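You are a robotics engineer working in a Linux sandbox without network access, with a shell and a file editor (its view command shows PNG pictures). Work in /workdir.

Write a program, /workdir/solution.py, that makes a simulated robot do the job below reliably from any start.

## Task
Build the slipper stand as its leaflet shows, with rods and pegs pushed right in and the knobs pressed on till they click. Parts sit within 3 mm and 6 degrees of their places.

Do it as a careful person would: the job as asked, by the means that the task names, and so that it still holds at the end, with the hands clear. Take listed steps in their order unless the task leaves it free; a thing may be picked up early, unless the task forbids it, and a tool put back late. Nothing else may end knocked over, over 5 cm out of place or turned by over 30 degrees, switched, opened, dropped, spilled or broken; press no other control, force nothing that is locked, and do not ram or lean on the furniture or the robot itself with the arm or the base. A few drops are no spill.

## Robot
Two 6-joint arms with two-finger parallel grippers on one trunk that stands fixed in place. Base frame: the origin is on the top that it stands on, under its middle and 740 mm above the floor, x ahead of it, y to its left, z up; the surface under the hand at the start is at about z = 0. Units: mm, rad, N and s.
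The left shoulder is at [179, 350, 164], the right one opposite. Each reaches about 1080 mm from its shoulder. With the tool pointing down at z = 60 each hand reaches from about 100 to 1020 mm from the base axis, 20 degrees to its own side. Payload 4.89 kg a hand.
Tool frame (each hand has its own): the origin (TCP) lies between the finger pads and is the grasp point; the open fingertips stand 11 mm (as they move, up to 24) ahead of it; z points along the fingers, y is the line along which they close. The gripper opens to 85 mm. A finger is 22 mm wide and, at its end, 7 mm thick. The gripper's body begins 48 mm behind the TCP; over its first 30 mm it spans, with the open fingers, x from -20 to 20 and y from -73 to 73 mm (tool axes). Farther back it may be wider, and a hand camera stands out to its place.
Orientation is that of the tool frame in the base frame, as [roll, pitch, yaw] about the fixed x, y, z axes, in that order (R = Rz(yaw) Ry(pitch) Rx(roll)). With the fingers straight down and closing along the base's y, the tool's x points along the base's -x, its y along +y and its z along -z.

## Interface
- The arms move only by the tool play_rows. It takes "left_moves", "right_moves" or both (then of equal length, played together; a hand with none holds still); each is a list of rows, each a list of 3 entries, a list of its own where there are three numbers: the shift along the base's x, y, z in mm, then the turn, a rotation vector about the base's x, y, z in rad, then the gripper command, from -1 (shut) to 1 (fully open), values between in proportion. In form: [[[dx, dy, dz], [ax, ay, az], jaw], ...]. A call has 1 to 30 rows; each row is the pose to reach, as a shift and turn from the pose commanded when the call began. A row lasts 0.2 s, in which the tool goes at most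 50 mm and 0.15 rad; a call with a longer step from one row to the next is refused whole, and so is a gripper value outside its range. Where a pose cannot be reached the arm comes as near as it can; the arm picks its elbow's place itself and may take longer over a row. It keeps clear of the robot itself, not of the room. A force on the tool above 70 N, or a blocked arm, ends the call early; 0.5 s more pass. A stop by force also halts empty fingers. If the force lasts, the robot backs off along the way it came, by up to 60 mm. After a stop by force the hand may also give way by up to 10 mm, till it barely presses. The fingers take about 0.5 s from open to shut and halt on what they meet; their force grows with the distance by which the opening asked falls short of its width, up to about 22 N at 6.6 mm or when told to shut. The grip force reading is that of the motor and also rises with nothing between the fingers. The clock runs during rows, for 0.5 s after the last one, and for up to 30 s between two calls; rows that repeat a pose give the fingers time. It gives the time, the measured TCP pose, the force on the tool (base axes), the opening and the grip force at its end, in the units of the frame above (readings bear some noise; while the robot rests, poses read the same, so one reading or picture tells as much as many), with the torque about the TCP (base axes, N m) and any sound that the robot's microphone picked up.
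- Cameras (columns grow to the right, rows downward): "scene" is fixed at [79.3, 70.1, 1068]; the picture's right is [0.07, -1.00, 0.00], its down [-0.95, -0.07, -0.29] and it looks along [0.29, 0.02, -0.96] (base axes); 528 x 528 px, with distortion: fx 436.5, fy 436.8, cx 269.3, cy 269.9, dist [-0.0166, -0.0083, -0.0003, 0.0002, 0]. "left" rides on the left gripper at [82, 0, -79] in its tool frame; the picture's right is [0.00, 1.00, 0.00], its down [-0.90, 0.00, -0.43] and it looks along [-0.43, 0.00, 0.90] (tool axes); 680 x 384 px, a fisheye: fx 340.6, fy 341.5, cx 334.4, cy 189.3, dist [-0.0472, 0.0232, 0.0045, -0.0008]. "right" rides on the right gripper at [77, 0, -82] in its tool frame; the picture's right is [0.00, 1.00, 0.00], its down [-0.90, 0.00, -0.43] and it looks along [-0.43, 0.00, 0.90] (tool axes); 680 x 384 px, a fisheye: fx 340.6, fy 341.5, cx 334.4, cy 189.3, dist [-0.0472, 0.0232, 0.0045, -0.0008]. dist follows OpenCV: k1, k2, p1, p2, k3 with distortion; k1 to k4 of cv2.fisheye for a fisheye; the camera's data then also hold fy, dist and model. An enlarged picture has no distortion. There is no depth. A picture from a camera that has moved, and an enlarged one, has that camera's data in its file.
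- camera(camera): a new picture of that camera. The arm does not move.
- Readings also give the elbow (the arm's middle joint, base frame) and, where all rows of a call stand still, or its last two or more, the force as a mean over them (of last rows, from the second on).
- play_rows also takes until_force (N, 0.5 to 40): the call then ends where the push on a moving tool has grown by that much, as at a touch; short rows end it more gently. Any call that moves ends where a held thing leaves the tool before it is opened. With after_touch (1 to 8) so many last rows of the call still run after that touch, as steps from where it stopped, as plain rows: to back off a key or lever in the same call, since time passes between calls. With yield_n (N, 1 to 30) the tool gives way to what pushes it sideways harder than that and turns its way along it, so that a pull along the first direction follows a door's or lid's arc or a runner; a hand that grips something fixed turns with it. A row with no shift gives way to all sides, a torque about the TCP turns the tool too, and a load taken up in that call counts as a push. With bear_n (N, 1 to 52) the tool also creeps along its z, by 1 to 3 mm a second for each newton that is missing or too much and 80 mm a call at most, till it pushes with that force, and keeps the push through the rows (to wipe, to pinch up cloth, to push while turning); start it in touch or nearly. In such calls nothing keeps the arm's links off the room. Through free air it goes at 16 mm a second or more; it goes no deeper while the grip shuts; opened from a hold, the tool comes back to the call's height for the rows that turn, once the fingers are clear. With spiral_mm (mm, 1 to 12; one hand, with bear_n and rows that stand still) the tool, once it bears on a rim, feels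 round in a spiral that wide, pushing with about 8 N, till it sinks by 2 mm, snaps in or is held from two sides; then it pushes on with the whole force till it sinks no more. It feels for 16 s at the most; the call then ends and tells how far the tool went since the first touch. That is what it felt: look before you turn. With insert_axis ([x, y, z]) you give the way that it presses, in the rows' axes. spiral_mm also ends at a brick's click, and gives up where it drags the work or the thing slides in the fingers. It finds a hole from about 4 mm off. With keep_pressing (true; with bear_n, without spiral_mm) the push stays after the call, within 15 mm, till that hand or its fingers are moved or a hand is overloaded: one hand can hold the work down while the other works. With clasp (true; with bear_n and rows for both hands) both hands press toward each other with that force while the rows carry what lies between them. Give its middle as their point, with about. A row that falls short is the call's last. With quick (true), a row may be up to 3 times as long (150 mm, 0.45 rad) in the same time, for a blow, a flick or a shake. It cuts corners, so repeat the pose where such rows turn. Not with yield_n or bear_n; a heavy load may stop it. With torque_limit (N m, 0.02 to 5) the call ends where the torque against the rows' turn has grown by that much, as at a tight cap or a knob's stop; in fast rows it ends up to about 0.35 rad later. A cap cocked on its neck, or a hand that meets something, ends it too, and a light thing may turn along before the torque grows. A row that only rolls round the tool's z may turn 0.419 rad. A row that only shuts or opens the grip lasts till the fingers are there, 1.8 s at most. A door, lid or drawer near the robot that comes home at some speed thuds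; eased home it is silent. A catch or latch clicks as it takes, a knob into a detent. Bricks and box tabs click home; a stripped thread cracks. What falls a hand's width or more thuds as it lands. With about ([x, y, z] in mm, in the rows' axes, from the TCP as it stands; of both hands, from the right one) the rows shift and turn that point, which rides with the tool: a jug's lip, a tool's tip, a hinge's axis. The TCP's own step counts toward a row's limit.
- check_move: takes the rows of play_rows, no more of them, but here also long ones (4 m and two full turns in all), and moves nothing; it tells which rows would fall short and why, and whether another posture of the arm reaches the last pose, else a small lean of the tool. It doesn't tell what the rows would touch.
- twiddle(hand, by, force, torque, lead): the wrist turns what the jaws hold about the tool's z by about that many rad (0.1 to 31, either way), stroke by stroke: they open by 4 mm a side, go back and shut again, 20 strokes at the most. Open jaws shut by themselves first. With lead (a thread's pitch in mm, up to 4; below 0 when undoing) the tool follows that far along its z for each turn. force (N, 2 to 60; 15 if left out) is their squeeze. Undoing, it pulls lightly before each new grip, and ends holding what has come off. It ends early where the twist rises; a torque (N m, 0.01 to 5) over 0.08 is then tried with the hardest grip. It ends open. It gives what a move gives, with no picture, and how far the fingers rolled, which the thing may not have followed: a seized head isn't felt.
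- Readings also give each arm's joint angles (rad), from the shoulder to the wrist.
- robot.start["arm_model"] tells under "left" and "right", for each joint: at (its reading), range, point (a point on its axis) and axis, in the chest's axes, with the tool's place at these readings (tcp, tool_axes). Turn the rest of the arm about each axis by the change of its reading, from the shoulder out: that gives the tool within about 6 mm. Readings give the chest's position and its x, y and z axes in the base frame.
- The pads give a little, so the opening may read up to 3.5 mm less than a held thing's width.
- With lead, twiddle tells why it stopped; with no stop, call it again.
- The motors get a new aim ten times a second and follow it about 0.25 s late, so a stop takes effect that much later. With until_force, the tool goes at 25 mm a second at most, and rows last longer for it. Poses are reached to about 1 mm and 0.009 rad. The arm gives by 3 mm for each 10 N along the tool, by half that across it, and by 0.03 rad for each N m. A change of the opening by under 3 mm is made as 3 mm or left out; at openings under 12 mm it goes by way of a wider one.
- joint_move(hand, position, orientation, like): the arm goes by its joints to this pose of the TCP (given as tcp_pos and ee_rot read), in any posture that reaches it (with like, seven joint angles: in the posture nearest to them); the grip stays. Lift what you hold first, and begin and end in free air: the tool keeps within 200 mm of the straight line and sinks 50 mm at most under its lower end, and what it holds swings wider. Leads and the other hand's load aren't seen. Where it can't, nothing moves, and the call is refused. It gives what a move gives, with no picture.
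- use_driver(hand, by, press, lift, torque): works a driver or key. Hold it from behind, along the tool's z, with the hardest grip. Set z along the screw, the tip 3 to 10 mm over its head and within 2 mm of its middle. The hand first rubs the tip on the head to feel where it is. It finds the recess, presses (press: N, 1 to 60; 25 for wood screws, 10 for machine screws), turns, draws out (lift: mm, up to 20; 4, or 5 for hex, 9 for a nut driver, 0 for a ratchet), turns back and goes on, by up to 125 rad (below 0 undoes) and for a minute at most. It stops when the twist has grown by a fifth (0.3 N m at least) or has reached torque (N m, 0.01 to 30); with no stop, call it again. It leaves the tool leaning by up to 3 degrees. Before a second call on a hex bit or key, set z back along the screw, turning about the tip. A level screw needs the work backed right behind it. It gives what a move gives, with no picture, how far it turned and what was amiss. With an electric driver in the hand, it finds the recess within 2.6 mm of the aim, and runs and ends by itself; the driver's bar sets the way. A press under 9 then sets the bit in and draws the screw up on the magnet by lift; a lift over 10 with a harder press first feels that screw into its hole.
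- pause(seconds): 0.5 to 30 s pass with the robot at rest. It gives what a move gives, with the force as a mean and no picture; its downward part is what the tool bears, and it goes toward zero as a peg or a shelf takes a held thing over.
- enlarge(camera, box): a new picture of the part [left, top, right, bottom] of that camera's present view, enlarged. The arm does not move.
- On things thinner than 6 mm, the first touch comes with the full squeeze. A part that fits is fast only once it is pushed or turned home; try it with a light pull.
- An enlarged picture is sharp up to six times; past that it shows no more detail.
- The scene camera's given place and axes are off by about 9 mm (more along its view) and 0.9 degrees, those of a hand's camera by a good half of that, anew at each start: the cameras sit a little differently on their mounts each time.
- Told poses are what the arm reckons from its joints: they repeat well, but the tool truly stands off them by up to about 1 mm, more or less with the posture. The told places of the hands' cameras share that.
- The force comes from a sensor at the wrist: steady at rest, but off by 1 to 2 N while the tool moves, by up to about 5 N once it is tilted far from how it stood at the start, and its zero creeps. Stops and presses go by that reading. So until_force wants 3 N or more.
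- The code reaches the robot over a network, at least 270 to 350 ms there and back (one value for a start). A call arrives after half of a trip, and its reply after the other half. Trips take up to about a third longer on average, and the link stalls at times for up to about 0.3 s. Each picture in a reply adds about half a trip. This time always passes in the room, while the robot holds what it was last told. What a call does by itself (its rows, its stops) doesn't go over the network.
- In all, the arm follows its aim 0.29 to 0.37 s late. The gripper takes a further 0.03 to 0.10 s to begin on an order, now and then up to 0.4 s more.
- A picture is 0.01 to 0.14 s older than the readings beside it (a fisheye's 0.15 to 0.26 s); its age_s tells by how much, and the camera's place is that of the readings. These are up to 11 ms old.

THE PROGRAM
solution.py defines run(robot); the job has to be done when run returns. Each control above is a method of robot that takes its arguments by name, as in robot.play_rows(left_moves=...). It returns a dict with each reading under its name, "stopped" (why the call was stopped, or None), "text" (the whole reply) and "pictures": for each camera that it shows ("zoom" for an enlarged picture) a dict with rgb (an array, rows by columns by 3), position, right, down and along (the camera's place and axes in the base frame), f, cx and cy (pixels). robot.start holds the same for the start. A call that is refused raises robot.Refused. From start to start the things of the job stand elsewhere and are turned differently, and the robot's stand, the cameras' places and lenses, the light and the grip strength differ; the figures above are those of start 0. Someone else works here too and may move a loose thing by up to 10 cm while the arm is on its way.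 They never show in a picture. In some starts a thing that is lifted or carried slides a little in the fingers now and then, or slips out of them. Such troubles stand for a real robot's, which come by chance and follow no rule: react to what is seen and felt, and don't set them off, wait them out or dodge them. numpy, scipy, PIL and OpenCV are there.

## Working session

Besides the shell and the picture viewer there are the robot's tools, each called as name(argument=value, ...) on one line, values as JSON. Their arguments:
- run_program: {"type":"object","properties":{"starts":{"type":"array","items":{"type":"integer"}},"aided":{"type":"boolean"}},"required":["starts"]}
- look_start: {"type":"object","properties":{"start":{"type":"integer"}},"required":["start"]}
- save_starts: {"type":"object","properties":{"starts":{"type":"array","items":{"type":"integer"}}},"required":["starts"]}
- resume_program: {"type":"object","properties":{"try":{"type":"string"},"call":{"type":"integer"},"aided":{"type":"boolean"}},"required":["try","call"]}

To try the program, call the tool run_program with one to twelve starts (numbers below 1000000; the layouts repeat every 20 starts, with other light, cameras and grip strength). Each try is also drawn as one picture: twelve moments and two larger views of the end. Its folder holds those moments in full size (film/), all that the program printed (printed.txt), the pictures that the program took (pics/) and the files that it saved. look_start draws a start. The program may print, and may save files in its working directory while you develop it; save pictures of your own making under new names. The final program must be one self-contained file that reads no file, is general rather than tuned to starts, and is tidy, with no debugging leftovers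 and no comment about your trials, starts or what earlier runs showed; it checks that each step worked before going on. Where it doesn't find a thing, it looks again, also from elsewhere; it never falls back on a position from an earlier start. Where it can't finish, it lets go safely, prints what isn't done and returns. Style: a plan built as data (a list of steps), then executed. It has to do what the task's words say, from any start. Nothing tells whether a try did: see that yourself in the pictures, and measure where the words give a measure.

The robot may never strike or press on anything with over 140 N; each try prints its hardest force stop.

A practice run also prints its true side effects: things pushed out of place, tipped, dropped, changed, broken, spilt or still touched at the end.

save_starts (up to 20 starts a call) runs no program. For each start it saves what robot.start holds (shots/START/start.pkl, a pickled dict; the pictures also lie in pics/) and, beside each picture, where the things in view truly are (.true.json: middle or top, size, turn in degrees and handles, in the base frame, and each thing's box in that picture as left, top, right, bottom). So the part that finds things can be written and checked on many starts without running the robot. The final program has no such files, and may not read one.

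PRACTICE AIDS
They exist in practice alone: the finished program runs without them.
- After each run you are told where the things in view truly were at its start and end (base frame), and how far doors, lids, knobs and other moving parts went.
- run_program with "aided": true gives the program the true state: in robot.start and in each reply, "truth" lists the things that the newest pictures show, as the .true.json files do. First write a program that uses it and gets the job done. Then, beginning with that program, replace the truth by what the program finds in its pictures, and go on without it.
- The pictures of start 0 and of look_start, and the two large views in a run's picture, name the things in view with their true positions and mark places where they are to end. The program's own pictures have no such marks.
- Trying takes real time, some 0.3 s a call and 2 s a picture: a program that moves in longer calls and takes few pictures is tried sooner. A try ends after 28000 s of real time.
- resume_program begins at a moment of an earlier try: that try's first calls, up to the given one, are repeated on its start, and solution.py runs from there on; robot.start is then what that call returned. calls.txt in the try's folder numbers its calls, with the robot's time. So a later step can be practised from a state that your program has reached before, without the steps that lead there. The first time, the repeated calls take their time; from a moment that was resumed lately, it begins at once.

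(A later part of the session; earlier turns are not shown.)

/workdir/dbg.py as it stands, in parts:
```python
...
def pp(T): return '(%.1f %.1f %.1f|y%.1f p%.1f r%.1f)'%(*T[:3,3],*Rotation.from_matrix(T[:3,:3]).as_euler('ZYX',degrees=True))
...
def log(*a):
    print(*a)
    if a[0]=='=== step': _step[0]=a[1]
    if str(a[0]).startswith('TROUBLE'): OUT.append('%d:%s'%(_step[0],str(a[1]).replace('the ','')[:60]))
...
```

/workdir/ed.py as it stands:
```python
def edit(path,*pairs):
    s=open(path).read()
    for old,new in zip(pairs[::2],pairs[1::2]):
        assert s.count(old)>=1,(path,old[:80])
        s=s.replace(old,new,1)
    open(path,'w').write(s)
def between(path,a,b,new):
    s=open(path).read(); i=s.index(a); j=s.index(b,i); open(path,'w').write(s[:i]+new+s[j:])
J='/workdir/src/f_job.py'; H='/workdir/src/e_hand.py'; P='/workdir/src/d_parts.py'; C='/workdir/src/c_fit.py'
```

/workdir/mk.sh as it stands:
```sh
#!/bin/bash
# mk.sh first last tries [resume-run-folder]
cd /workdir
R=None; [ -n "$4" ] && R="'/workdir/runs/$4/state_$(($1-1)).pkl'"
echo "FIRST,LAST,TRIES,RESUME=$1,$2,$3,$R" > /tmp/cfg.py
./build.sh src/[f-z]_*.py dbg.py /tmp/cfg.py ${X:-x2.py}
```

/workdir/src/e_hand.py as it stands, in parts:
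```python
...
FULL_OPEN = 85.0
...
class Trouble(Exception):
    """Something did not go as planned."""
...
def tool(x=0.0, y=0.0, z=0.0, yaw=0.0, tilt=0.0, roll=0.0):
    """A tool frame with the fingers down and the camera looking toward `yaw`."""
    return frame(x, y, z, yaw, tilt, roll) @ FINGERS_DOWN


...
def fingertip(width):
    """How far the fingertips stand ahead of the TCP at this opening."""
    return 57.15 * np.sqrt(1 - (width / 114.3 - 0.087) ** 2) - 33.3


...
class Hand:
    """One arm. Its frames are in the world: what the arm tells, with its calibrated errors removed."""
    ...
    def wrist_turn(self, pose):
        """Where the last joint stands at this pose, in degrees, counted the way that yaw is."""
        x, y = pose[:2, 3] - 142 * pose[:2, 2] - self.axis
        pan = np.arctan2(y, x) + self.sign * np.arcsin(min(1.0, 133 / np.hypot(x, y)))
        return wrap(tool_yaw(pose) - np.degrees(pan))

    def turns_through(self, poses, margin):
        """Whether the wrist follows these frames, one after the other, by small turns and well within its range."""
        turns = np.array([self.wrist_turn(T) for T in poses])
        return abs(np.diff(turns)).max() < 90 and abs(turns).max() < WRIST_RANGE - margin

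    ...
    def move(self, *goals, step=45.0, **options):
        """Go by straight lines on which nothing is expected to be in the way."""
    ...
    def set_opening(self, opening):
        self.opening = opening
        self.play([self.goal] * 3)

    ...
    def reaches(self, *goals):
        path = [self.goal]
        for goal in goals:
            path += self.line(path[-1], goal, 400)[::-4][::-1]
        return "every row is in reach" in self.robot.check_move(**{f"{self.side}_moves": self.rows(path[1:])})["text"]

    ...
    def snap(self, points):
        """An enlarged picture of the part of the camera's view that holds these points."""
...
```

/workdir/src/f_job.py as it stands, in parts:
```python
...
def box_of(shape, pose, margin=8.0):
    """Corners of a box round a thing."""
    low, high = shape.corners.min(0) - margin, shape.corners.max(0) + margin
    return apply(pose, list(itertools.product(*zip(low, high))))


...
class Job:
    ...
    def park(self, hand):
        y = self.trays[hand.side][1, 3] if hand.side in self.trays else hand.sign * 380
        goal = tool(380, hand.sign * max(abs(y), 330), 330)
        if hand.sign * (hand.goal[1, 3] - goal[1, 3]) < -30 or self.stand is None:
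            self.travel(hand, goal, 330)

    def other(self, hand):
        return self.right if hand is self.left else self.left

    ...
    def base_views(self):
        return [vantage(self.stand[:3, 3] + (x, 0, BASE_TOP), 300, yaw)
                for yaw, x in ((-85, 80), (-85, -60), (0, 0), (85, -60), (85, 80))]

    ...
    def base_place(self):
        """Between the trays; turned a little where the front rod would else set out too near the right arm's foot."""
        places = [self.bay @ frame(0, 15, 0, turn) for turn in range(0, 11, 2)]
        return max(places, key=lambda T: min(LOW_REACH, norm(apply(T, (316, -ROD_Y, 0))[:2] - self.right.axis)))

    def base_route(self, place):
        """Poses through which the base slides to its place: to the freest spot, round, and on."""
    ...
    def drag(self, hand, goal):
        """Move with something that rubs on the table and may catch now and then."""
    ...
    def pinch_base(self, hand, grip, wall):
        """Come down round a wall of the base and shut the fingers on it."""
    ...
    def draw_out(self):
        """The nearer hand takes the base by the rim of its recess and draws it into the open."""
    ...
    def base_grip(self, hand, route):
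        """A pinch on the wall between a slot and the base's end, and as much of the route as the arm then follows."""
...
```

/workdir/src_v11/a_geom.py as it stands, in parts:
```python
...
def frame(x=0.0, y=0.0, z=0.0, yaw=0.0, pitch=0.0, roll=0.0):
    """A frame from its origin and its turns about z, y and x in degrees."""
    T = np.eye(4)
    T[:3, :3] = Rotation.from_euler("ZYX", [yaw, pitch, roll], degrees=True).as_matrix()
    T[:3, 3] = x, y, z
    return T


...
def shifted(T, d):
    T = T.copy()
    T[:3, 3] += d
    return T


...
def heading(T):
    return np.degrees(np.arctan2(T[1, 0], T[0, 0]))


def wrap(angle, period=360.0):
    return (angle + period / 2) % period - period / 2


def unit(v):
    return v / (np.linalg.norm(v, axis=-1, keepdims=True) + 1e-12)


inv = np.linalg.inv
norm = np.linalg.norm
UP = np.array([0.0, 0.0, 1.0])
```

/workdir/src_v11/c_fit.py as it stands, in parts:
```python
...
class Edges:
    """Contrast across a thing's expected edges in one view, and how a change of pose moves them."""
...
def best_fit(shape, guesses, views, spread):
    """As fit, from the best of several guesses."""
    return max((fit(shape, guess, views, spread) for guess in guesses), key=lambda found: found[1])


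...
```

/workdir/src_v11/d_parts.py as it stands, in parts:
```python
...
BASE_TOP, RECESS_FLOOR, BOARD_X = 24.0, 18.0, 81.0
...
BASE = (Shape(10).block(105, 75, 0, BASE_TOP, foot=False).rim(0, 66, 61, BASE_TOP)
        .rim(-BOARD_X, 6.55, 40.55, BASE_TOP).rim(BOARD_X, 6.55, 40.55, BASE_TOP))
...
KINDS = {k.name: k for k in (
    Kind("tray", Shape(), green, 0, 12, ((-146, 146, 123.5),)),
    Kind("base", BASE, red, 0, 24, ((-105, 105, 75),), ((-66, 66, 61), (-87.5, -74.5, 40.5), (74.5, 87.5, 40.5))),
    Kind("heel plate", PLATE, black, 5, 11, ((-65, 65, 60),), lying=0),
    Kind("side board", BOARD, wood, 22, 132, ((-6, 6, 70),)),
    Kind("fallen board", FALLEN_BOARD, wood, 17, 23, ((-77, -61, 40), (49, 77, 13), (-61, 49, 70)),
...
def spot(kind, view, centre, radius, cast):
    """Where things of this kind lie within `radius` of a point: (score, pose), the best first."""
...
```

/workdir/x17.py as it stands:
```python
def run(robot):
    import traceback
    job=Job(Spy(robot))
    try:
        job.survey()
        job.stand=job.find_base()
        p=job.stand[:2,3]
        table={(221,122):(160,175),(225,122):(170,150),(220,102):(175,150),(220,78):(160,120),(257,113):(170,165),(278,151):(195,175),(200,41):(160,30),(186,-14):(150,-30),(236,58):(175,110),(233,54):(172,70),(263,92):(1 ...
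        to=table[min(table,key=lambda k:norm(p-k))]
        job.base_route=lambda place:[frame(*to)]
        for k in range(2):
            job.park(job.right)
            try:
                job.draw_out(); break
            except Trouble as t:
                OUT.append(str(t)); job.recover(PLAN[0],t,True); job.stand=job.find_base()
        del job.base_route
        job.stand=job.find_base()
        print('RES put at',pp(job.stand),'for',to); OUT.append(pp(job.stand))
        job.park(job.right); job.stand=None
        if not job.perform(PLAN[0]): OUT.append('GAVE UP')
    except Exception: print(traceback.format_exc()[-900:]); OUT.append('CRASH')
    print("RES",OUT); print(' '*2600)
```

```bash
cd /workdir; python - <<'EOF'
from ed import *
between(J,'    def calibrate(self','            edges = Edges(view, BASE','''    def gauge(self, hand):
        """A view of the base and the base's pose by it, for a camera whose place is not yet known exactly."""
        view = hand.snap(box_of(BASE, self.stand, 16))
        _, rough = spot(KINDS["base"], view, self.stand[:2, 3], 40, self.cast[hand.side])[0]
        rough = rough @ frame(yaw=180 * round(wrap(heading(self.stand) - heading(rough)) / 180))
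        guesses = [shifted(rough, unit(rough[:3, 3] - view.eye) * far) for far in (-7, 7)]
        pose, share = best_fit(BASE, guesses, [view], (2, 2, 4, 0.6, 0.6, 1))
        if share < 0.7:
            raise Trouble("the base is not to be seen")
        return view, pose

    def calibrate(self, hand):
        """Learn where the hand's camera sits and how its arm errs, from views of the base."""
        sightings = []
        for goal in self.base_views():
            hand.move(goal)
            view, pose = self.gauge(hand)
''')
between(J,'    def draw_out(self):','    def base_grip(self','''    def draw_out(self):
        """The nearer hand draws the base into the open, with the rim of its recess loosely between the fingers."""
        hand = self.left if self.stand[1, 3] > 0 else self.right
        self.park(self.other(hand))
        way = (self.base_route(self.base_place())[0] - self.stand)[:3, 3]
        options = []
        for y, yaw in itertools.product((68, -68), (0, 180)):
            grip = tool(0, y, BASE_TOP - 3.5 + fingertip(14), yaw)
            goal = self.stand @ grip
            if hand.turns_through([goal, shifted(goal, way)], 10) and hand.reaches(shifted(goal, 150 * UP), goal):
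                options.append((norm(goal[:2, 3] - hand.axis) + goal[0, 3] - abs(hand.wrist_turn(goal)) / 10, grip))
        if not options:
            raise Trouble("no grip on the base is in reach")
        _, grip = max(options, key=lambda option: option[0])
        hand.opening = 40
        hand.move(shifted(self.stand @ grip, 150 * UP))
        _, pose = self.gauge(hand)
        log("draw", pp(self.stand @ grip), way, len(options), pp(inv(self.stand) @ pose))
        goal = frame(*pose[:2, 3], 0, heading(pose)) @ grip
        self.pinch_base(hand, goal, 14)
        hand.set_opening(19)
        self.drag(hand, shifted(goal, way))
        hand.set_opening(30)
        hand.move(shifted(hand.goal, 60 * UP))
        hand.opening = FULL_OPEN
        self.park(hand)

''')
EOF
sed -i 's/table={(221,122):(160,175),(225,122):(170,150),(220,102):(175,150),(220,78):(160,120),(257,113):(170,165),(278,151):(195,175),(200,41):(160,30),(186,-14):(150,-30)/table={(221,122):(150,175),(225,122):(155,160),(220,102):(165,160),(220,78):(140,120),(257,113):(170,165),(278,151):(190,175),(200,41):(130,30),(186,-14):(130,-30)/' x17.py; X=x17.py ./mk.sh 0 0 3
```

```text
(no output)
```

run_program(starts=[16,9,6,15,19,2,5])

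```text
start 16: the program ran to its end; ended at 213 s after 116 calls; force stops 0; side effects: none; picture: runs/085_start16/film.png
truly, at the start (base frame, mm): slipper stand base middle [221.0, 122.0, 12.0], turned 84.0 degrees; heel plate middle [361.0, 371.0, 20.0], turned -88.0 degrees; cross rail middle [363.0, -199.0, 20.0], turned -88.0 degrees; slipper sign middle [431.0, -136.0, 22.0], turned -88.0 degrees; side board middle [349.0, 543.0, 86.0], turned -88.0 degrees; brass rod middle [253.0, -206.0, 22.0], turned 2.0 degrees; locking peg middle [237.0, 346.0, 22.0], turned -177.0 degrees; side board middle [352.0, 483.0, 86.0], turned -88.0 degrees; brass rod middle [298.0, -204.0, 22.0], turned 2.0 degrees; locking peg middle [436.0, -276.0, 22.0], turned -169.0 degrees; rod knob middle [231.0, 509.0, 22.0], turned 3.0 degrees; rod knob middle [234.0, 439.0, 22.0], turned 3.0 degrees; board tray middle [319.0, 430.0, 11.0], turned -88.0 degrees; slipper stand leaflet middle [554.0, 124.0, 133.0], turned -88.0 degrees; rod tray middle [345.0, -200.0, 10.0], turned -88.0 degrees
truly, at the end (base frame, mm): slipper stand base middle [347.0, 123.0, 12.0], turned -86.0 degrees; heel plate middle [361.0, 371.0, 20.0], turned -88.0 degrees; cross rail middle [363.0, -199.0, 20.0], turned -88.0 degrees; slipper sign middle [431.0, -136.0, 22.0], turned -88.0 degrees; side board middle [349.0, 543.0, 86.0], turned -88.0 degrees; brass rod middle [253.0, -206.0, 22.0], turned 2.0 degrees; locking peg middle [237.0, 346.0, 22.0], turned -177.0 degrees; side board middle [352.0, 483.0, 86.0], turned -88.0 degrees; brass rod middle [298.0, -204.0, 22.0], turned 2.0 degrees; locking peg middle [436.0, -276.0, 22.0], turned -169.0 degrees; rod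 knob middle [231.0, 509.0, 22.0], turned 3.0 degrees; rod knob middle [234.0, 439.0, 22.0], turned 3.0 degrees; slipper stand leaflet middle [554.0, 124.0, 133.0], turned -88.0 degrees; rod tray middle [345.0, -200.0, 10.0], turned -88.0 degrees; board tray middle [319.0, 430.0, 11.0], turned -88.0 degrees

start 9: the program ran to its end; ended at 163 s after 96 calls; force stops 0; side effects: none; picture: runs/085_start9/film.png
truly, at the start (base frame, mm): slipper stand base middle [225.0, 122.0, 12.0], turned -42.0 degrees; heel plate middle [342.0, 364.0, 20.0], turned -91.0 degrees; cross rail middle [314.0, -206.0, 20.0], turned -91.0 degrees; slipper sign middle [384.0, -147.0, 22.0], turned -91.0 degrees; side board middle [339.0, 536.0, 86.0], turned -91.0 degrees; brass rod middle [203.0, -207.0, 22.0], turned -1.0 degrees; locking peg middle [217.0, 345.0, 22.0], turned 180.0 degrees; side board middle [338.0, 476.0, 86.0], turned -91.0 degrees; brass rod middle [248.0, -207.0, 22.0], turned -1.0 degrees; locking peg middle [383.0, -287.0, 22.0], turned -172.0 degrees; rod knob middle [220.0, 508.0, 22.0], turned 0.0 degrees; rod knob middle [219.0, 438.0, 22.0], turned 0.0 degrees; slipper stand leaflet middle [521.0, 107.0, 133.0], turned -91.0 degrees; board tray middle [303.0, 424.0, 11.0], turned -91.0 degrees; rod tray middle [296.0, -206.0, 10.0], turned -91.0 degrees
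truly, at the end (base frame, mm): slipper stand base middle [317.0, 107.0, 12.0], turned -93.0 degrees; heel plate middle [342.0, 364.0, 20.0], turned -91.0 degrees; cross rail middle [314.0, -206.0, 20.0], turned -91.0 degrees; slipper sign middle [384.0, -147.0, 22.0], turned -91.0 degrees; side board middle [339.0, 536.0, 86.0], turned -91.0 degrees; brass rod middle [203.0, -207.0, 22.0], turned -1.0 degrees; locking peg middle [217.0, 345.0, 22.0], turned 180.0 degrees; side board middle [338.0, 476.0, 86.0], turned -91.0 degrees; brass rod middle [248.0, -207.0, 22.0], turned -1.0 degrees; locking peg middle [383.0, -287.0, 22.0], turned -172.0 degrees; rod knob middle [220.0, 508.0, 22.0], turned 0.0 degrees; rod knob middle [219.0, 438.0, 22.0], turned 0.0 degrees; slipper stand leaflet middle [521.0, 107.0, 133.0], turned -91.0 degrees; rod tray middle [296.0, -206.0, 10.0], turned -91.0 degrees; board tray middle [303.0, 424.0, 11.0], turned -91.0 degrees

start 6: the program ran to its end; ended at 204 s after 114 calls; force stops 0; side effects: none; picture: runs/085_start6/film.png
truly, at the start (base frame, mm): slipper stand base middle [220.0, 102.0, 12.0], turned 12.0 degrees; heel plate middle [402.0, 344.0, 20.0], turned -92.0 degrees; cross rail middle [355.0, -225.0, 20.0], turned -92.0 degrees; slipper sign middle [427.0, -168.0, 22.0], turned -92.0 degrees; side board middle [404.0, 516.0, 86.0], turned -93.0 degrees; brass rod middle [244.0, -222.0, 22.0], turned -2.0 degrees; locking peg middle [276.0, 329.0, 22.0], turned 178.0 degrees; side board middle [401.0, 456.0, 86.0], turned -92.0 degrees; brass rod middle [289.0, -224.0, 22.0], turned -2.0 degrees; locking peg middle [421.0, -307.0, 22.0], turned -174.0 degrees; rod knob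 middle [284.0, 492.0, 22.0], turned -2.0 degrees; rod knob middle [281.0, 422.0, 22.0], turned -2.0 degrees; rod tray middle [337.0, -224.0, 10.0], turned -92.0 degrees; slipper stand leaflet middle [572.0, 81.0, 133.0], turned -92.0 degrees; board tray middle [364.0, 406.0, 11.0], turned -93.0 degrees
truly, at the end (base frame, mm): slipper stand base middle [365.0, 83.0, 12.0], turned -94.0 degrees; heel plate middle [402.0, 344.0, 20.0], turned -92.0 degrees; cross rail middle [355.0, -225.0, 20.0], turned -92.0 degrees; slipper sign middle [427.0, -168.0, 22.0], turned -92.0 degrees; side board middle [404.0, 516.0, 86.0], turned -93.0 degrees; brass rod middle [244.0, -222.0, 22.0], turned -2.0 degrees; locking peg middle [276.0, 329.0, 22.0], turned 178.0 degrees; side board middle [401.0, 456.0, 86.0], turned -92.0 degrees; brass rod middle [289.0, -224.0, 22.0], turned -2.0 degrees; locking peg middle [421.0, -307.0, 22.0], turned -174.0 degrees; rod knob middle [284.0, 492.0, 22.0], turned -2.0 degrees; rod knob middle [281.0, 422.0, 22.0], turned -2.0 degrees; slipper stand leaflet middle [572.0, 81.0, 133.0], turned -92.0 degrees; rod tray middle [337.0, -224.0, 10.0], turned -92.0 degrees; board tray middle [364.0, 406.0, 11.0], turned -93.0 degrees

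start 15: the program ran to its end; ended at 193 s after 108 calls; force stops 0; side effects: none; picture: runs/085_start15/film.png
truly, at the start (base frame, mm): slipper stand base middle [257.0, 113.0, 12.0], turned -99.0 degrees; heel plate middle [392.0, 375.0, 20.0], turned -92.0 degrees; cross rail middle [353.0, -195.0, 20.0], turned -92.0 degrees; slipper sign middle [425.0, -137.0, 22.0], turned -92.0 degrees; side board middle [392.0, 547.0, 86.0], turned -92.0 degrees; brass rod middle [243.0, -194.0, 22.0], turned -2.0 degrees; locking peg middle [266.0, 358.0, 22.0], turned 179.0 degrees; side board middle [390.0, 487.0, 86.0], turned -92.0 degrees; brass rod middle [288.0, -195.0, 22.0], turned -2.0 degrees; locking peg middle [421.0, -277.0, 22.0], turned -173.0 degrees; rod knob middle [272.0, 521.0, 22.0], turned -1.0 degrees; rod knob middle [270.0, 451.0, 22.0], turned -1.0 degrees; slipper stand leaflet middle [566.0, 114.0, 133.0], turned -92.0 degrees; rod tray middle [335.0, -194.0, 10.0], turned -92.0 degrees; board tray middle [353.0, 436.0, 11.0], turned -92.0 degrees
truly, at the end (base frame, mm): slipper stand base middle [349.0, 117.0, 12.0], turned -89.0 degrees; heel plate middle [392.0, 375.0, 20.0], turned -92.0 degrees; cross rail middle [353.0, -195.0, 20.0], turned -92.0 degrees; slipper sign middle [425.0, -137.0, 22.0], turned -92.0 degrees; side board middle [392.0, 547.0, 86.0], turned -92.0 degrees; brass rod middle [243.0, -194.0, 22.0], turned -2.0 degrees; locking peg middle [266.0, 358.0, 22.0], turned 179.0 degrees; side board middle [390.0, 487.0, 86.0], turned -92.0 degrees; brass rod middle [288.0, -195.0, 22.0], turned -2.0 degrees; locking peg middle [421.0, -277.0, 22.0], turned -173.0 degrees; rod knob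 middle [272.0, 521.0, 22.0], turned -1.0 degrees; rod knob middle [270.0, 451.0, 22.0], turned -1.0 degrees; slipper stand leaflet middle [566.0, 114.0, 133.0], turned -92.0 degrees; rod tray middle [335.0, -194.0, 10.0], turned -92.0 degrees; board tray middle [353.0, 436.0, 11.0], turned -92.0 degrees

start 19: the program ran to its end; ended at 164 s after 94 calls; force stops 0; side effects: none; picture: runs/085_start19/film.png
truly, at the start (base frame, mm): slipper stand base middle [278.0, 151.0, 12.0], turned 149.0 degrees; heel plate middle [370.0, 377.0, 20.0], turned -91.0 degrees; cross rail middle [334.0, -192.0, 20.0], turned -91.0 degrees; slipper sign middle [405.0, -134.0, 22.0], turned -91.0 degrees; side board middle [369.0, 549.0, 86.0], turned -91.0 degrees; brass rod middle [223.0, -192.0, 22.0], turned -1.0 degrees; side board middle [367.0, 489.0, 86.0], turned -91.0 degrees; brass rod middle [268.0, -193.0, 22.0], turned -1.0 degrees; locking peg middle [402.0, -274.0, 22.0], turned -173.0 degrees; rod knob middle [249.0, 523.0, 22.0], turned -1.0 degrees; rod knob middle [247.0, 453.0, 22.0], turned -1.0 degrees; board tray middle [331.0, 438.0, 11.0], turned -91.0 degrees; slipper stand leaflet middle [545.0, 118.0, 133.0], turned -91.0 degrees; rod tray middle [316.0, -192.0, 10.0], turned -91.0 degrees
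truly, at the end (base frame, mm): slipper stand base middle [336.0, 120.0, 12.0], turned -88.0 degrees; heel plate middle [370.0, 377.0, 20.0], turned -91.0 degrees; cross rail middle [334.0, -192.0, 20.0], turned -91.0 degrees; slipper sign middle [405.0, -134.0, 22.0], turned -91.0 degrees; side board middle [369.0, 549.0, 86.0], turned -91.0 degrees; brass rod middle [223.0, -192.0, 22.0], turned -1.0 degrees; locking peg middle [244.0, 360.0, 22.0], turned 179.0 degrees; side board middle [367.0, 489.0, 86.0], turned -91.0 degrees; brass rod middle [268.0, -193.0, 22.0], turned -1.0 degrees; locking peg middle [402.0, -274.0, 22.0], turned -173.0 degrees; rod knob middle [249.0, 523.0, 22.0], turned -1.0 degrees; rod knob middle [247.0, 453.0, 22.0], turned -1.0 degrees; slipper stand leaflet middle [545.0, 118.0, 133.0], turned -91.0 degrees; rod tray middle [316.0, -192.0, 10.0], turned -91.0 degrees; board tray middle [331.0, 438.0, 11.0], turned -91.0 degrees

start 2: the program ran to its end; ended at 230 s after 125 calls; force stops 0; side effects: none; picture: runs/085_start2/film.png
truly, at the start (base frame, mm): slipper stand base middle [200.0, 41.0, 12.0], turned 100.0 degrees; heel plate middle [459.0, 282.0, 20.0], turned -97.0 degrees; cross rail middle [371.0, -282.0, 20.0], turned -97.0 degrees; slipper sign middle [448.0, -230.0, 22.0], turned -97.0 degrees; side board middle [473.0, 453.0, 86.0], turned -97.0 degrees; brass rod middle [261.0, -272.0, 22.0], turned -7.0 degrees; locking peg middle [332.0, 276.0, 22.0], turned 174.0 degrees; side board middle [466.0, 393.0, 86.0], turned -97.0 degrees; brass rod middle [306.0, -277.0, 22.0], turned -7.0 degrees; locking peg middle [432.0, -370.0, 22.0], turned -178.0 degrees; rod knob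 middle [352.0, 438.0, 22.0], turned -6.0 degrees; rod knob middle [344.0, 368.0, 22.0], turned -6.0 degrees; slipper stand leaflet middle [610.0, 8.0, 133.0], turned -97.0 degrees; rod tray middle [353.0, -280.0, 10.0], turned -97.0 degrees; board tray middle [426.0, 346.0, 11.0], turned -97.0 degrees
truly, at the end (base frame, mm): slipper stand base middle [395.0, 35.0, 12.0], turned -97.0 degrees; heel plate middle [459.0, 282.0, 20.0], turned -97.0 degrees; cross rail middle [371.0, -282.0, 20.0], turned -97.0 degrees; slipper sign middle [448.0, -230.0, 22.0], turned -97.0 degrees; side board middle [473.0, 453.0, 86.0], turned -97.0 degrees; brass rod middle [261.0, -272.0, 22.0], turned -7.0 degrees; locking peg middle [332.0, 276.0, 22.0], turned 174.0 degrees; side board middle [466.0, 393.0, 86.0], turned -97.0 degrees; brass rod middle [306.0, -277.0, 22.0], turned -7.0 degrees; locking peg middle [432.0, -370.0, 22.0], turned -178.0 degrees; rod knob middle [352.0, 438.0, 22.0], turned -6.0 degrees; rod knob middle [344.0, 368.0, 22.0], turned -6.0 degrees; slipper stand leaflet middle [610.0, 8.0, 133.0], turned -97.0 degrees; rod tray middle [353.0, -280.0, 10.0], turned -97.0 degrees; board tray middle [426.0, 346.0, 11.0], turned -97.0 degrees

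start 5: the program ran to its end; ended at 198 s after 103 calls; force stops 0; side effects: none; picture: runs/085_start5/film.png
truly, at the start (base frame, mm): slipper stand base middle [220.0, 78.0, 12.0], turned -74.0 degrees; heel plate middle [381.0, 322.0, 20.0], turned -93.0 degrees; cross rail middle [340.0, -333.0, 19.0], turned -92.0 degrees; slipper sign middle [398.0, -190.0, 22.0], turned -93.0 degrees; side board middle [387.0, 494.0, 86.0], turned -94.0 degrees; brass rod middle [214.0, -241.0, 22.0], turned -3.0 degrees; locking peg middle [255.0, 310.0, 22.0], turned 177.0 degrees; side board middle [383.0, 435.0, 86.0], turned -93.0 degrees; brass rod middle [259.0, -243.0, 22.0], turned -3.0 degrees; locking peg middle [390.0, -329.0, 22.0], turned -175.0 degrees; rod knob middle [266.0, 472.0, 22.0], turned -3.0 degrees; rod knob middle [262.0, 403.0, 22.0], turned -3.0 degrees; slipper stand leaflet middle [547.0, 57.0, 133.0], turned -93.0 degrees; board tray middle [345.0, 385.0, 11.0], turned -94.0 degrees; rod tray middle [307.0, -244.0, 10.0], turned -93.0 degrees
truly, at the end (base frame, mm): slipper stand base middle [333.0, 71.0, 12.0], turned -93.0 degrees; heel plate middle [381.0, 322.0, 20.0], turned -93.0 degrees; cross rail middle [340.0, -333.0, 19.0], turned -92.0 degrees; slipper sign middle [398.0, -190.0, 22.0], turned -93.0 degrees; side board middle [387.0, 494.0, 86.0], turned -94.0 degrees; brass rod middle [214.0, -241.0, 22.0], turned -3.0 degrees; locking peg middle [255.0, 310.0, 22.0], turned 177.0 degrees; side board middle [383.0, 435.0, 86.0], turned -93.0 degrees; brass rod middle [259.0, -243.0, 22.0], turned -3.0 degrees; locking peg middle [390.0, -329.0, 22.0], turned -175.0 degrees; rod knob middle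 [266.0, 472.0, 22.0], turned -3.0 degrees; rod knob middle [262.0, 403.0, 22.0], turned -3.0 degrees; slipper stand leaflet middle [547.0, 57.0, 133.0], turned -93.0 degrees; rod tray middle [307.0, -244.0, 10.0], turned -93.0 degrees; board tray middle [345.0, 385.0, 11.0], turned -94.0 degrees
```

```bash
cd /workdir; for d in runs/085*; do echo == $d; grep -E "RES|TROUBLE|^\[|^draw|Trace|limit" $d/printed.txt | cut -c1-200; done
```

```text
== runs/085_start15
draw (320.4 98.4 44.3|y82.1 p0.0 r180.0) [-83.01  57.21   0.  ] 4 (-9.2 0.4 5.0|y-0.7 p0.0 r0.2)
RES put at (173.0 125.8 0.0|y-84.0 p0.0 r0.0) for (170, 165)
draw (240.6 132.9 44.3|y96.0 p0.0 r180.0) [177.99  -8.92   0.  ] 4 (-10.4 1.7 4.6|y-0.7 p-0.1 r0.2)
RES ['(173.0 125.8 0.0|y-84.0 p0.0 r0.0)']
== runs/085_start16
draw (290.7 126.5 44.3|y83.8 p0.0 r180.0) [-68.08  26.14   0.  ] 4 (21.4 1.5 -3.9|y0.3 p0.2 r0.1)
RES put at (203.1 137.9 0.0|y-96.2 p0.0 r0.0) for (155, 160)
draw (270.7 130.5 44.3|y83.8 p0.0 r180.0) [131.92 -14.86   0.  ] 4 (19.6 1.5 -4.1|y0.5 p0.2 r0.1)
RES ['(203.1 137.9 0.0|y-96.2 p0.0 r0.0)']
== runs/085_start19
draw (309.6 210.7 44.3|y148.4 p0.0 r180.0) [-84.01  22.21   0.  ] 3 (8.0 -2.1 5.0|y0.4 p0.3 r-0.0)
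RES put at (256.0 144.8 0.0|y-22.8 p0.0 r0.0) for (190, 175)
RES ['(256.0 144.8 0.0|y-22.8 p0.0 r0.0)']
== runs/085_start2
draw (260.6 55.1 44.3|y99.5 p0.0 r180.0) [-63.51 -13.83   0.  ] 3 (2.0 9.1 0.5|y0.1 p0.1 r0.5)
RES put at (140.5 32.2 0.0|y-80.5 p0.0 r0.0) for (130, 30)
draw (207.5 43.4 44.3|y99.5 p0.0 r180.0) [234.63   5.12   0.  ] 2 (-0.5 8.0 0.5|y0.4 p0.0 r0.5)
RES ['(140.5 32.2 0.0|y-80.5 p0.0 r0.0)']
== runs/085_start5
draw (278.3 96.3 44.3|y106.5 p0.0 r180.0) [-73.13  43.08   0.  ] 3 (3.8 9.5 -7.3|y-0.5 p-0.4 r0.6)
draw (345.4 70.2 44.3|y103.0 p0.0 r180.0) [-139.13   65.08    0.  ] 3 (1.4 11.2 -7.6|y0.5 p-0.2 r0.4)
RES put at (175.1 66.9 0.0|y-57.8 p0.0 r0.0) for (140, 120)
RES ['the base is not between the fingers', '(175.1 66.9 0.0|y-57.8 p0.0 r0.0)']
== runs/085_start6
draw (238.5 24.7 44.3|y-167.8 p0.0 r-180.0) [-59.08  68.86   0.  ] 4 (1.4 -11.1 -1.7|y-0.2 p0.1 r0.1)
RES put at (200.1 157.1 0.0|y-1.9 p0.0 r0.0) for (165, 160)
draw (197.8 89.2 44.3|y178.1 p0.0 r180.0) [121.96 -71.57   0.  ] 4 (-5.2 10.7 -1.3|y0.6 p0.1 r-0.3)
RES ['(200.1 157.1 0.0|y-1.9 p0.0 r0.0)']
== runs/085_start9
draw (270.6 168.3 44.3|y137.9 p0.0 r180.0) [-70.01  42.21   0.  ] 3 (-5.5 -1.0 5.3|y-0.2 p-0.2 r0.0)
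RES put at (203.0 121.8 0.0|y-33.3 p0.0 r0.0) for (155, 160)
RES ['(203.0 121.8 0.0|y-33.3 p0.0 r0.0)']
```

```bash
cd /workdir; for d in runs/085*; do echo == $d; grep -E "until_force': 25|^cal right" $d/printed.txt | sed -n '1,/^cal right/p' | cut -c1-150; done
python - <<'EOF'
from ed import *
edit('/workdir/x17.py','''        for k in range(2):
''','''        so=Hand.set_opening
        Hand.set_opening=lambda h,o: None if o==19 else so(h,o)
        for k in range(2):
''','''        del job.base_route
''','''        del job.base_route; Hand.set_opening=so
''')
EOF
X=x17.py ./mk.sh 0 0 3
```

```text
== runs/085_start15
   #23 l n9 {'until_force': 25} [241.5, 163.8, 44.9] F [7.3, -0.7, -0.6] M [0.1, -0.16, 0.1] w 20.0 
   #45 l n15 {'until_force': 25} [417.0, 134.0, 43.3] F [-8.9, -1.0, 2.0] M [0.03, 0.06, -0.02] w 20.4 
cal right [ 5.32  1.9  -1.7 ] [-0.14 -0.19  0.53  0.09  0.02] [345.27 133.77 -84.84] 0.1406630443921181
== runs/085_start16
   #23 l n7 {'until_force': 25} [221.7, 131.6, 44.0] F [0.0, 0.2, 0.6] M [-0.02, -0.02, -0.02] w 19.2 
   #44 l n12 {'until_force': 25} [399.5, 96.7, 43.9] F [-9.7, 0.8, 4.8] M [0.08, 0.27, 0.1] w 21.2 
cal right [-3.08  1.73 -8.14] [ 0.07 -0.61 -0.4  -0.12 -0.16] [329.38 113.84 -95.43] 0.13332300701271915
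== runs/085_start19
   #22 l n8 {'until_force': 25} [233.1, 226.0, 47.7] F [5.1, -3.1, 9.4] M [-0.05, 0.1, 0.07] w 19.2 
cal right [ 0.49 -4.13  3.89] [-0.65 -0.23  0.03 -0.07 -0.05] [259.91 142.95 -23.49] 0.12616723204122046
== runs/085_start2
   #22 l n6 {'until_force': 25} [209.0, 41.5, 45.0] F [8.4, 1.3, -0.4] M [0.07, -0.14, 0.04] w 20.5 
   #48 l n20 {'until_force': 25} [446.7, 50.6, 44.2] F [-9.8, -0.8, 2.4] M [0.04, 0.21, 0.04] w 20.8 
cal right [-1.89  5.42  0.15] [-0.08  0.08 -0.21  0.08 -0.03] [373.92  51.84 -80.1 ] 0.10331682069932083
== runs/085_start5
   #40 l n13 {'until_force': 25} [219.6, 136.2, 44.8] F [6.6, -2.2, -0.4] M [-0.12, -0.24, 0.66] w 22.5 
cal right [-0.1   3.61  5.24] [-0.36  0.52 -0.17  0.01  0.11] [183.12  69.79 -56.5 ] 0.1538671199939241
== runs/085_start6
   #23 l n8 {'until_force': 25} [175.9, 102.0, 44.5] F [1.8, -8.2, 1.2] M [-0.12, 0.0, -0.09] w 20.0 
   #45 l n12 {'until_force': 25} [280.2, 48.8, 43.9] F [0.0, -0.1, 0.1] M [-0.01, -0.03, 0.01] w 18.9 stopped in row 10 (left hand): TOUCH
   #47 l n4 {'until_force': 25} [313.6, 29.6, 44.1] F [-7.0, 4.5, 1.2] M [0.01, 0.07, 0.15] w 19.6 
cal right [ 2.61 -0.4  -9.25] [ 0.08  1.11 -0.07 -0.14 -0.04] [ 257.5    96.5  -177.43] 0.11873146675285377
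== runs/085_start9
   #22 l n7 {'until_force': 25} [198.4, 211.9, 45.6] F [6.9, -5.6, 2.3] M [-0.02, 0.04, 0.11] w 18.9 
cal right [-0.74 -1.58  5.42] [-0.18  0.33  0.45 -0.03 -0.08] [204.86 125.28 -33.74] 0.12616355411573707
```

run_program(starts=[16,9,6,19,5,8])

```text
start 16: the program ran to its end; ended at 213 s after 118 calls; force stops 0; side effects: none; picture: runs/086_start16/film.png
truly, at the start (base frame, mm): slipper stand base middle [221.0, 122.0, 12.0], turned 84.0 degrees; heel plate middle [361.0, 371.0, 20.0], turned -88.0 degrees; cross rail middle [363.0, -199.0, 20.0], turned -88.0 degrees; slipper sign middle [431.0, -136.0, 22.0], turned -88.0 degrees; side board middle [349.0, 543.0, 86.0], turned -88.0 degrees; brass rod middle [253.0, -206.0, 22.0], turned 2.0 degrees; locking peg middle [237.0, 346.0, 22.0], turned -177.0 degrees; side board middle [352.0, 483.0, 86.0], turned -88.0 degrees; brass rod middle [298.0, -204.0, 22.0], turned 2.0 degrees; locking peg middle [436.0, -276.0, 22.0], turned -169.0 degrees; rod knob middle [231.0, 509.0, 22.0], turned 3.0 degrees; rod knob middle [234.0, 439.0, 22.0], turned 3.0 degrees; board tray middle [319.0, 430.0, 11.0], turned -88.0 degrees; slipper stand leaflet middle [554.0, 124.0, 133.0], turned -88.0 degrees; rod tray middle [345.0, -200.0, 10.0], turned -88.0 degrees
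truly, at the end (base frame, mm): slipper stand base middle [345.0, 122.0, 12.0], turned -86.0 degrees; heel plate middle [361.0, 371.0, 20.0], turned -88.0 degrees; cross rail middle [363.0, -199.0, 20.0], turned -88.0 degrees; slipper sign middle [431.0, -136.0, 22.0], turned -88.0 degrees; side board middle [349.0, 543.0, 86.0], turned -88.0 degrees; brass rod middle [253.0, -206.0, 22.0], turned 2.0 degrees; locking peg middle [237.0, 346.0, 22.0], turned -177.0 degrees; side board middle [352.0, 483.0, 86.0], turned -88.0 degrees; brass rod middle [298.0, -204.0, 22.0], turned 2.0 degrees; locking peg middle [436.0, -276.0, 22.0], turned -169.0 degrees; rod knob middle [231.0, 509.0, 22.0], turned 3.0 degrees; rod knob middle [234.0, 439.0, 22.0], turned 3.0 degrees; slipper stand leaflet middle [554.0, 124.0, 133.0], turned -88.0 degrees; rod tray middle [345.0, -200.0, 10.0], turned -88.0 degrees; board tray middle [319.0, 430.0, 11.0], turned -88.0 degrees

start 9: the program ran to its end; ended at 239 s after 132 calls; force stops 0; side effects: none; picture: runs/086_start9/film.png
truly, at the start (base frame, mm): slipper stand base middle [225.0, 122.0, 12.0], turned -42.0 degrees; heel plate middle [342.0, 364.0, 20.0], turned -91.0 degrees; cross rail middle [314.0, -206.0, 20.0], turned -91.0 degrees; slipper sign middle [384.0, -147.0, 22.0], turned -91.0 degrees; side board middle [339.0, 536.0, 86.0], turned -91.0 degrees; brass rod middle [203.0, -207.0, 22.0], turned -1.0 degrees; locking peg middle [217.0, 345.0, 22.0], turned 180.0 degrees; side board middle [338.0, 476.0, 86.0], turned -91.0 degrees; brass rod middle [248.0, -207.0, 22.0], turned -1.0 degrees; locking peg middle [383.0, -287.0, 22.0], turned -172.0 degrees; rod knob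 middle [220.0, 508.0, 22.0], turned 0.0 degrees; rod knob middle [219.0, 438.0, 22.0], turned 0.0 degrees; slipper stand leaflet middle [521.0, 107.0, 133.0], turned -91.0 degrees; board tray middle [303.0, 424.0, 11.0], turned -91.0 degrees; rod tray middle [296.0, -206.0, 10.0], turned -91.0 degrees
truly, at the end (base frame, mm): slipper stand base middle [317.0, 107.0, 12.0], turned -92.0 degrees; heel plate middle [343.0, 364.0, 20.0], turned -91.0 degrees; cross rail middle [314.0, -206.0, 20.0], turned -91.0 degrees; slipper sign middle [384.0, -147.0, 22.0], turned -91.0 degrees; side board middle [339.0, 536.0, 86.0], turned -90.0 degrees; brass rod middle [203.0, -207.0, 22.0], turned -1.0 degrees; locking peg middle [217.0, 345.0, 22.0], turned -1.0 degrees; side board middle [339.0, 476.0, 86.0], turned -90.0 degrees; brass rod middle [248.0, -207.0, 22.0], turned -1.0 degrees; locking peg middle [383.0, -287.0, 22.0], turned -172.0 degrees; rod knob middle [220.0, 508.0, 22.0], turned 0.0 degrees; rod knob middle [219.0, 438.0, 22.0], turned 0.0 degrees; slipper stand leaflet middle [521.0, 107.0, 133.0], turned -91.0 degrees; rod tray middle [296.0, -206.0, 10.0], turned -91.0 degrees; board tray middle [303.0, 425.0, 11.0], turned -91.0 degrees

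start 6: the program ran to its end; ended at 203 s after 116 calls; force stops 0; side effects: none; picture: runs/086_start6/film.png
truly, at the start (base frame, mm): slipper stand base middle [220.0, 102.0, 12.0], turned 12.0 degrees; heel plate middle [402.0, 344.0, 20.0], turned -92.0 degrees; cross rail middle [355.0, -225.0, 20.0], turned -92.0 degrees; slipper sign middle [427.0, -168.0, 22.0], turned -92.0 degrees; side board middle [404.0, 516.0, 86.0], turned -93.0 degrees; brass rod middle [244.0, -222.0, 22.0], turned -2.0 degrees; locking peg middle [276.0, 329.0, 22.0], turned 178.0 degrees; side board middle [401.0, 456.0, 86.0], turned -92.0 degrees; brass rod middle [289.0, -224.0, 22.0], turned -2.0 degrees; locking peg middle [421.0, -307.0, 22.0], turned -174.0 degrees; rod knob middle [284.0, 492.0, 22.0], turned -2.0 degrees; rod knob middle [281.0, 422.0, 22.0], turned -2.0 degrees; rod tray middle [337.0, -224.0, 10.0], turned -92.0 degrees; slipper stand leaflet middle [572.0, 81.0, 133.0], turned -92.0 degrees; board tray middle [364.0, 406.0, 11.0], turned -93.0 degrees
truly, at the end (base frame, mm): slipper stand base middle [363.0, 83.0, 12.0], turned -94.0 degrees; heel plate middle [402.0, 344.0, 20.0], turned -92.0 degrees; cross rail middle [355.0, -225.0, 20.0], turned -92.0 degrees; slipper sign middle [427.0, -168.0, 22.0], turned -92.0 degrees; side board middle [404.0, 516.0, 86.0], turned -93.0 degrees; brass rod middle [244.0, -222.0, 22.0], turned -2.0 degrees; locking peg middle [276.0, 329.0, 22.0], turned 178.0 degrees; side board middle [401.0, 456.0, 86.0], turned -92.0 degrees; brass rod middle [289.0, -224.0, 22.0], turned -2.0 degrees; locking peg middle [421.0, -307.0, 22.0], turned -174.0 degrees; rod knob middle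 [284.0, 492.0, 22.0], turned -2.0 degrees; rod knob middle [281.0, 422.0, 22.0], turned -2.0 degrees; slipper stand leaflet middle [572.0, 81.0, 133.0], turned -92.0 degrees; rod tray middle [337.0, -224.0, 10.0], turned -92.0 degrees; board tray middle [364.0, 406.0, 11.0], turned -93.0 degrees

start 19: the program ran to its end; ended at 251 s after 141 calls; force stops 0; side effects: none; picture: runs/086_start19/film.png
truly, at the start (base frame, mm): slipper stand base middle [278.0, 151.0, 12.0], turned 149.0 degrees; heel plate middle [370.0, 377.0, 20.0], turned -91.0 degrees; cross rail middle [334.0, -192.0, 20.0], turned -91.0 degrees; slipper sign middle [405.0, -134.0, 22.0], turned -91.0 degrees; side board middle [369.0, 549.0, 86.0], turned -91.0 degrees; brass rod middle [223.0, -192.0, 22.0], turned -1.0 degrees; side board middle [367.0, 489.0, 86.0], turned -91.0 degrees; brass rod middle [268.0, -193.0, 22.0], turned -1.0 degrees; locking peg middle [402.0, -274.0, 22.0], turned -173.0 degrees; rod knob middle [249.0, 523.0, 22.0], turned -1.0 degrees; rod knob middle [247.0, 453.0, 22.0], turned -1.0 degrees; board tray middle [331.0, 438.0, 11.0], turned -91.0 degrees; slipper stand leaflet middle [545.0, 118.0, 133.0], turned -91.0 degrees; rod tray middle [316.0, -192.0, 10.0], turned -91.0 degrees
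truly, at the end (base frame, mm): slipper stand base middle [338.0, 120.0, 12.0], turned -89.0 degrees; heel plate middle [370.0, 377.0, 20.0], turned -91.0 degrees; cross rail middle [334.0, -192.0, 20.0], turned -91.0 degrees; slipper sign middle [405.0, -134.0, 22.0], turned -91.0 degrees; side board middle [369.0, 549.0, 86.0], turned -91.0 degrees; brass rod middle [223.0, -192.0, 22.0], turned -1.0 degrees; locking peg middle [244.0, 360.0, 22.0], turned 179.0 degrees; side board middle [367.0, 489.0, 86.0], turned -91.0 degrees; brass rod middle [268.0, -193.0, 22.0], turned -1.0 degrees; locking peg middle [402.0, -274.0, 22.0], turned -173.0 degrees; rod knob middle [249.0, 523.0, 22.0], turned -1.0 degrees; rod knob middle [247.0, 453.0, 22.0], turned -1.0 degrees; slipper stand leaflet middle [545.0, 118.0, 133.0], turned -91.0 degrees; rod tray middle [316.0, -192.0, 10.0], turned -91.0 degrees; board tray middle [331.0, 438.0, 11.0], turned -91.0 degrees

start 5: the program ran to its end; ended at 192 s after 103 calls; force stops 1, the hardest at 70 N; side effects: none; picture: runs/086_start5/film.png
truly, at the start (base frame, mm): slipper stand base middle [220.0, 78.0, 12.0], turned -74.0 degrees; heel plate middle [381.0, 322.0, 20.0], turned -93.0 degrees; cross rail middle [340.0, -333.0, 19.0], turned -92.0 degrees; slipper sign middle [398.0, -190.0, 22.0], turned -93.0 degrees; side board middle [387.0, 494.0, 86.0], turned -94.0 degrees; brass rod middle [214.0, -241.0, 22.0], turned -3.0 degrees; locking peg middle [255.0, 310.0, 22.0], turned 177.0 degrees; side board middle [383.0, 435.0, 86.0], turned -93.0 degrees; brass rod middle [259.0, -243.0, 22.0], turned -3.0 degrees; locking peg middle [390.0, -329.0, 22.0], turned -175.0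 degrees; rod knob middle [266.0, 472.0, 22.0], turned -3.0 degrees; rod knob middle [262.0, 403.0, 22.0], turned -3.0 degrees; slipper stand leaflet middle [547.0, 57.0, 133.0], turned -93.0 degrees; board tray middle [345.0, 385.0, 11.0], turned -94.0 degrees; rod tray middle [307.0, -244.0, 10.0], turned -93.0 degrees
truly, at the end (base frame, mm): slipper stand base middle [333.0, 69.0, 12.0], turned -92.0 degrees; heel plate middle [381.0, 324.0, 20.0], turned -94.0 degrees; cross rail middle [340.0, -333.0, 19.0], turned -92.0 degrees; slipper sign middle [398.0, -190.0, 22.0], turned -93.0 degrees; side board middle [387.0, 496.0, 86.0], turned -94.0 degrees; brass rod middle [214.0, -241.0, 22.0], turned -3.0 degrees; locking peg middle [256.0, 311.0, 22.0], turned 177.0 degrees; side board middle [384.0, 436.0, 86.0], turned -94.0 degrees; brass rod middle [259.0, -243.0, 22.0], turned -3.0 degrees; locking peg middle [390.0, -329.0, 22.0], turned -175.0 degrees; rod knob middle [267.0, 474.0, 22.0], turned -3.0 degrees; rod knob middle [262.0, 404.0, 22.0], turned -3.0 degrees; slipper stand leaflet middle [547.0, 57.0, 133.0], turned -93.0 degrees; rod tray middle [307.0, -244.0, 10.0], turned -93.0 degrees; board tray middle [345.0, 386.0, 11.0], turned -94.0 degrees

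start 8: the program ran to its end; ended at 220 s after 124 calls; force stops 0; side effects: none; picture: runs/086_start8/film.png
truly, at the start (base frame, mm): slipper stand base middle [263.0, 92.0, 12.0], turned 21.0 degrees; heel plate middle [453.0, 352.0, 20.0], turned -95.0 degrees; cross rail middle [378.0, -214.0, 20.0], turned -95.0 degrees; slipper sign middle [453.0, -161.0, 22.0], turned -95.0 degrees; side board middle [464.0, 523.0, 86.0], turned -95.0 degrees; brass rod middle [268.0, -206.0, 22.0], turned -5.0 degrees; locking peg middle [327.0, 343.0, 22.0], turned 175.0 degrees; side board middle [459.0, 463.0, 86.0], turned -95.0 degrees; brass rod middle [313.0, -210.0, 22.0], turned -5.0 degrees; locking peg middle [440.0, -300.0, 22.0], turned -177.0 degrees; rod knob middle [343.0, 505.0, 22.0], turned -5.0 degrees; rod knob middle [336.0, 435.0, 22.0], turned -5.0 degrees; slipper stand leaflet middle [611.0, 81.0, 133.0], turned -95.0 degrees; rod tray middle [360.0, -212.0, 10.0], turned -95.0 degrees; board tray middle [419.0, 415.0, 11.0], turned -95.0 degrees
truly, at the end (base frame, mm): slipper stand base middle [403.0, 104.0, 12.0], turned -97.0 degrees; heel plate middle [453.0, 352.0, 20.0], turned -95.0 degrees; cross rail middle [378.0, -214.0, 20.0], turned -95.0 degrees; slipper sign middle [453.0, -161.0, 22.0], turned -95.0 degrees; side board middle [464.0, 523.0, 86.0], turned -95.0 degrees; brass rod middle [268.0, -206.0, 22.0], turned -5.0 degrees; locking peg middle [327.0, 343.0, 22.0], turned 175.0 degrees; side board middle [459.0, 463.0, 86.0], turned -95.0 degrees; brass rod middle [313.0, -210.0, 22.0], turned -5.0 degrees; locking peg middle [440.0, -300.0, 22.0], turned -177.0 degrees; rod knob middle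 [343.0, 505.0, 22.0], turned -5.0 degrees; rod knob middle [336.0, 435.0, 22.0], turned -5.0 degrees; slipper stand leaflet middle [611.0, 81.0, 133.0], turned -95.0 degrees; rod tray middle [360.0, -212.0, 10.0], turned -95.0 degrees; board tray middle [419.0, 415.0, 11.0], turned -95.0 degrees
```

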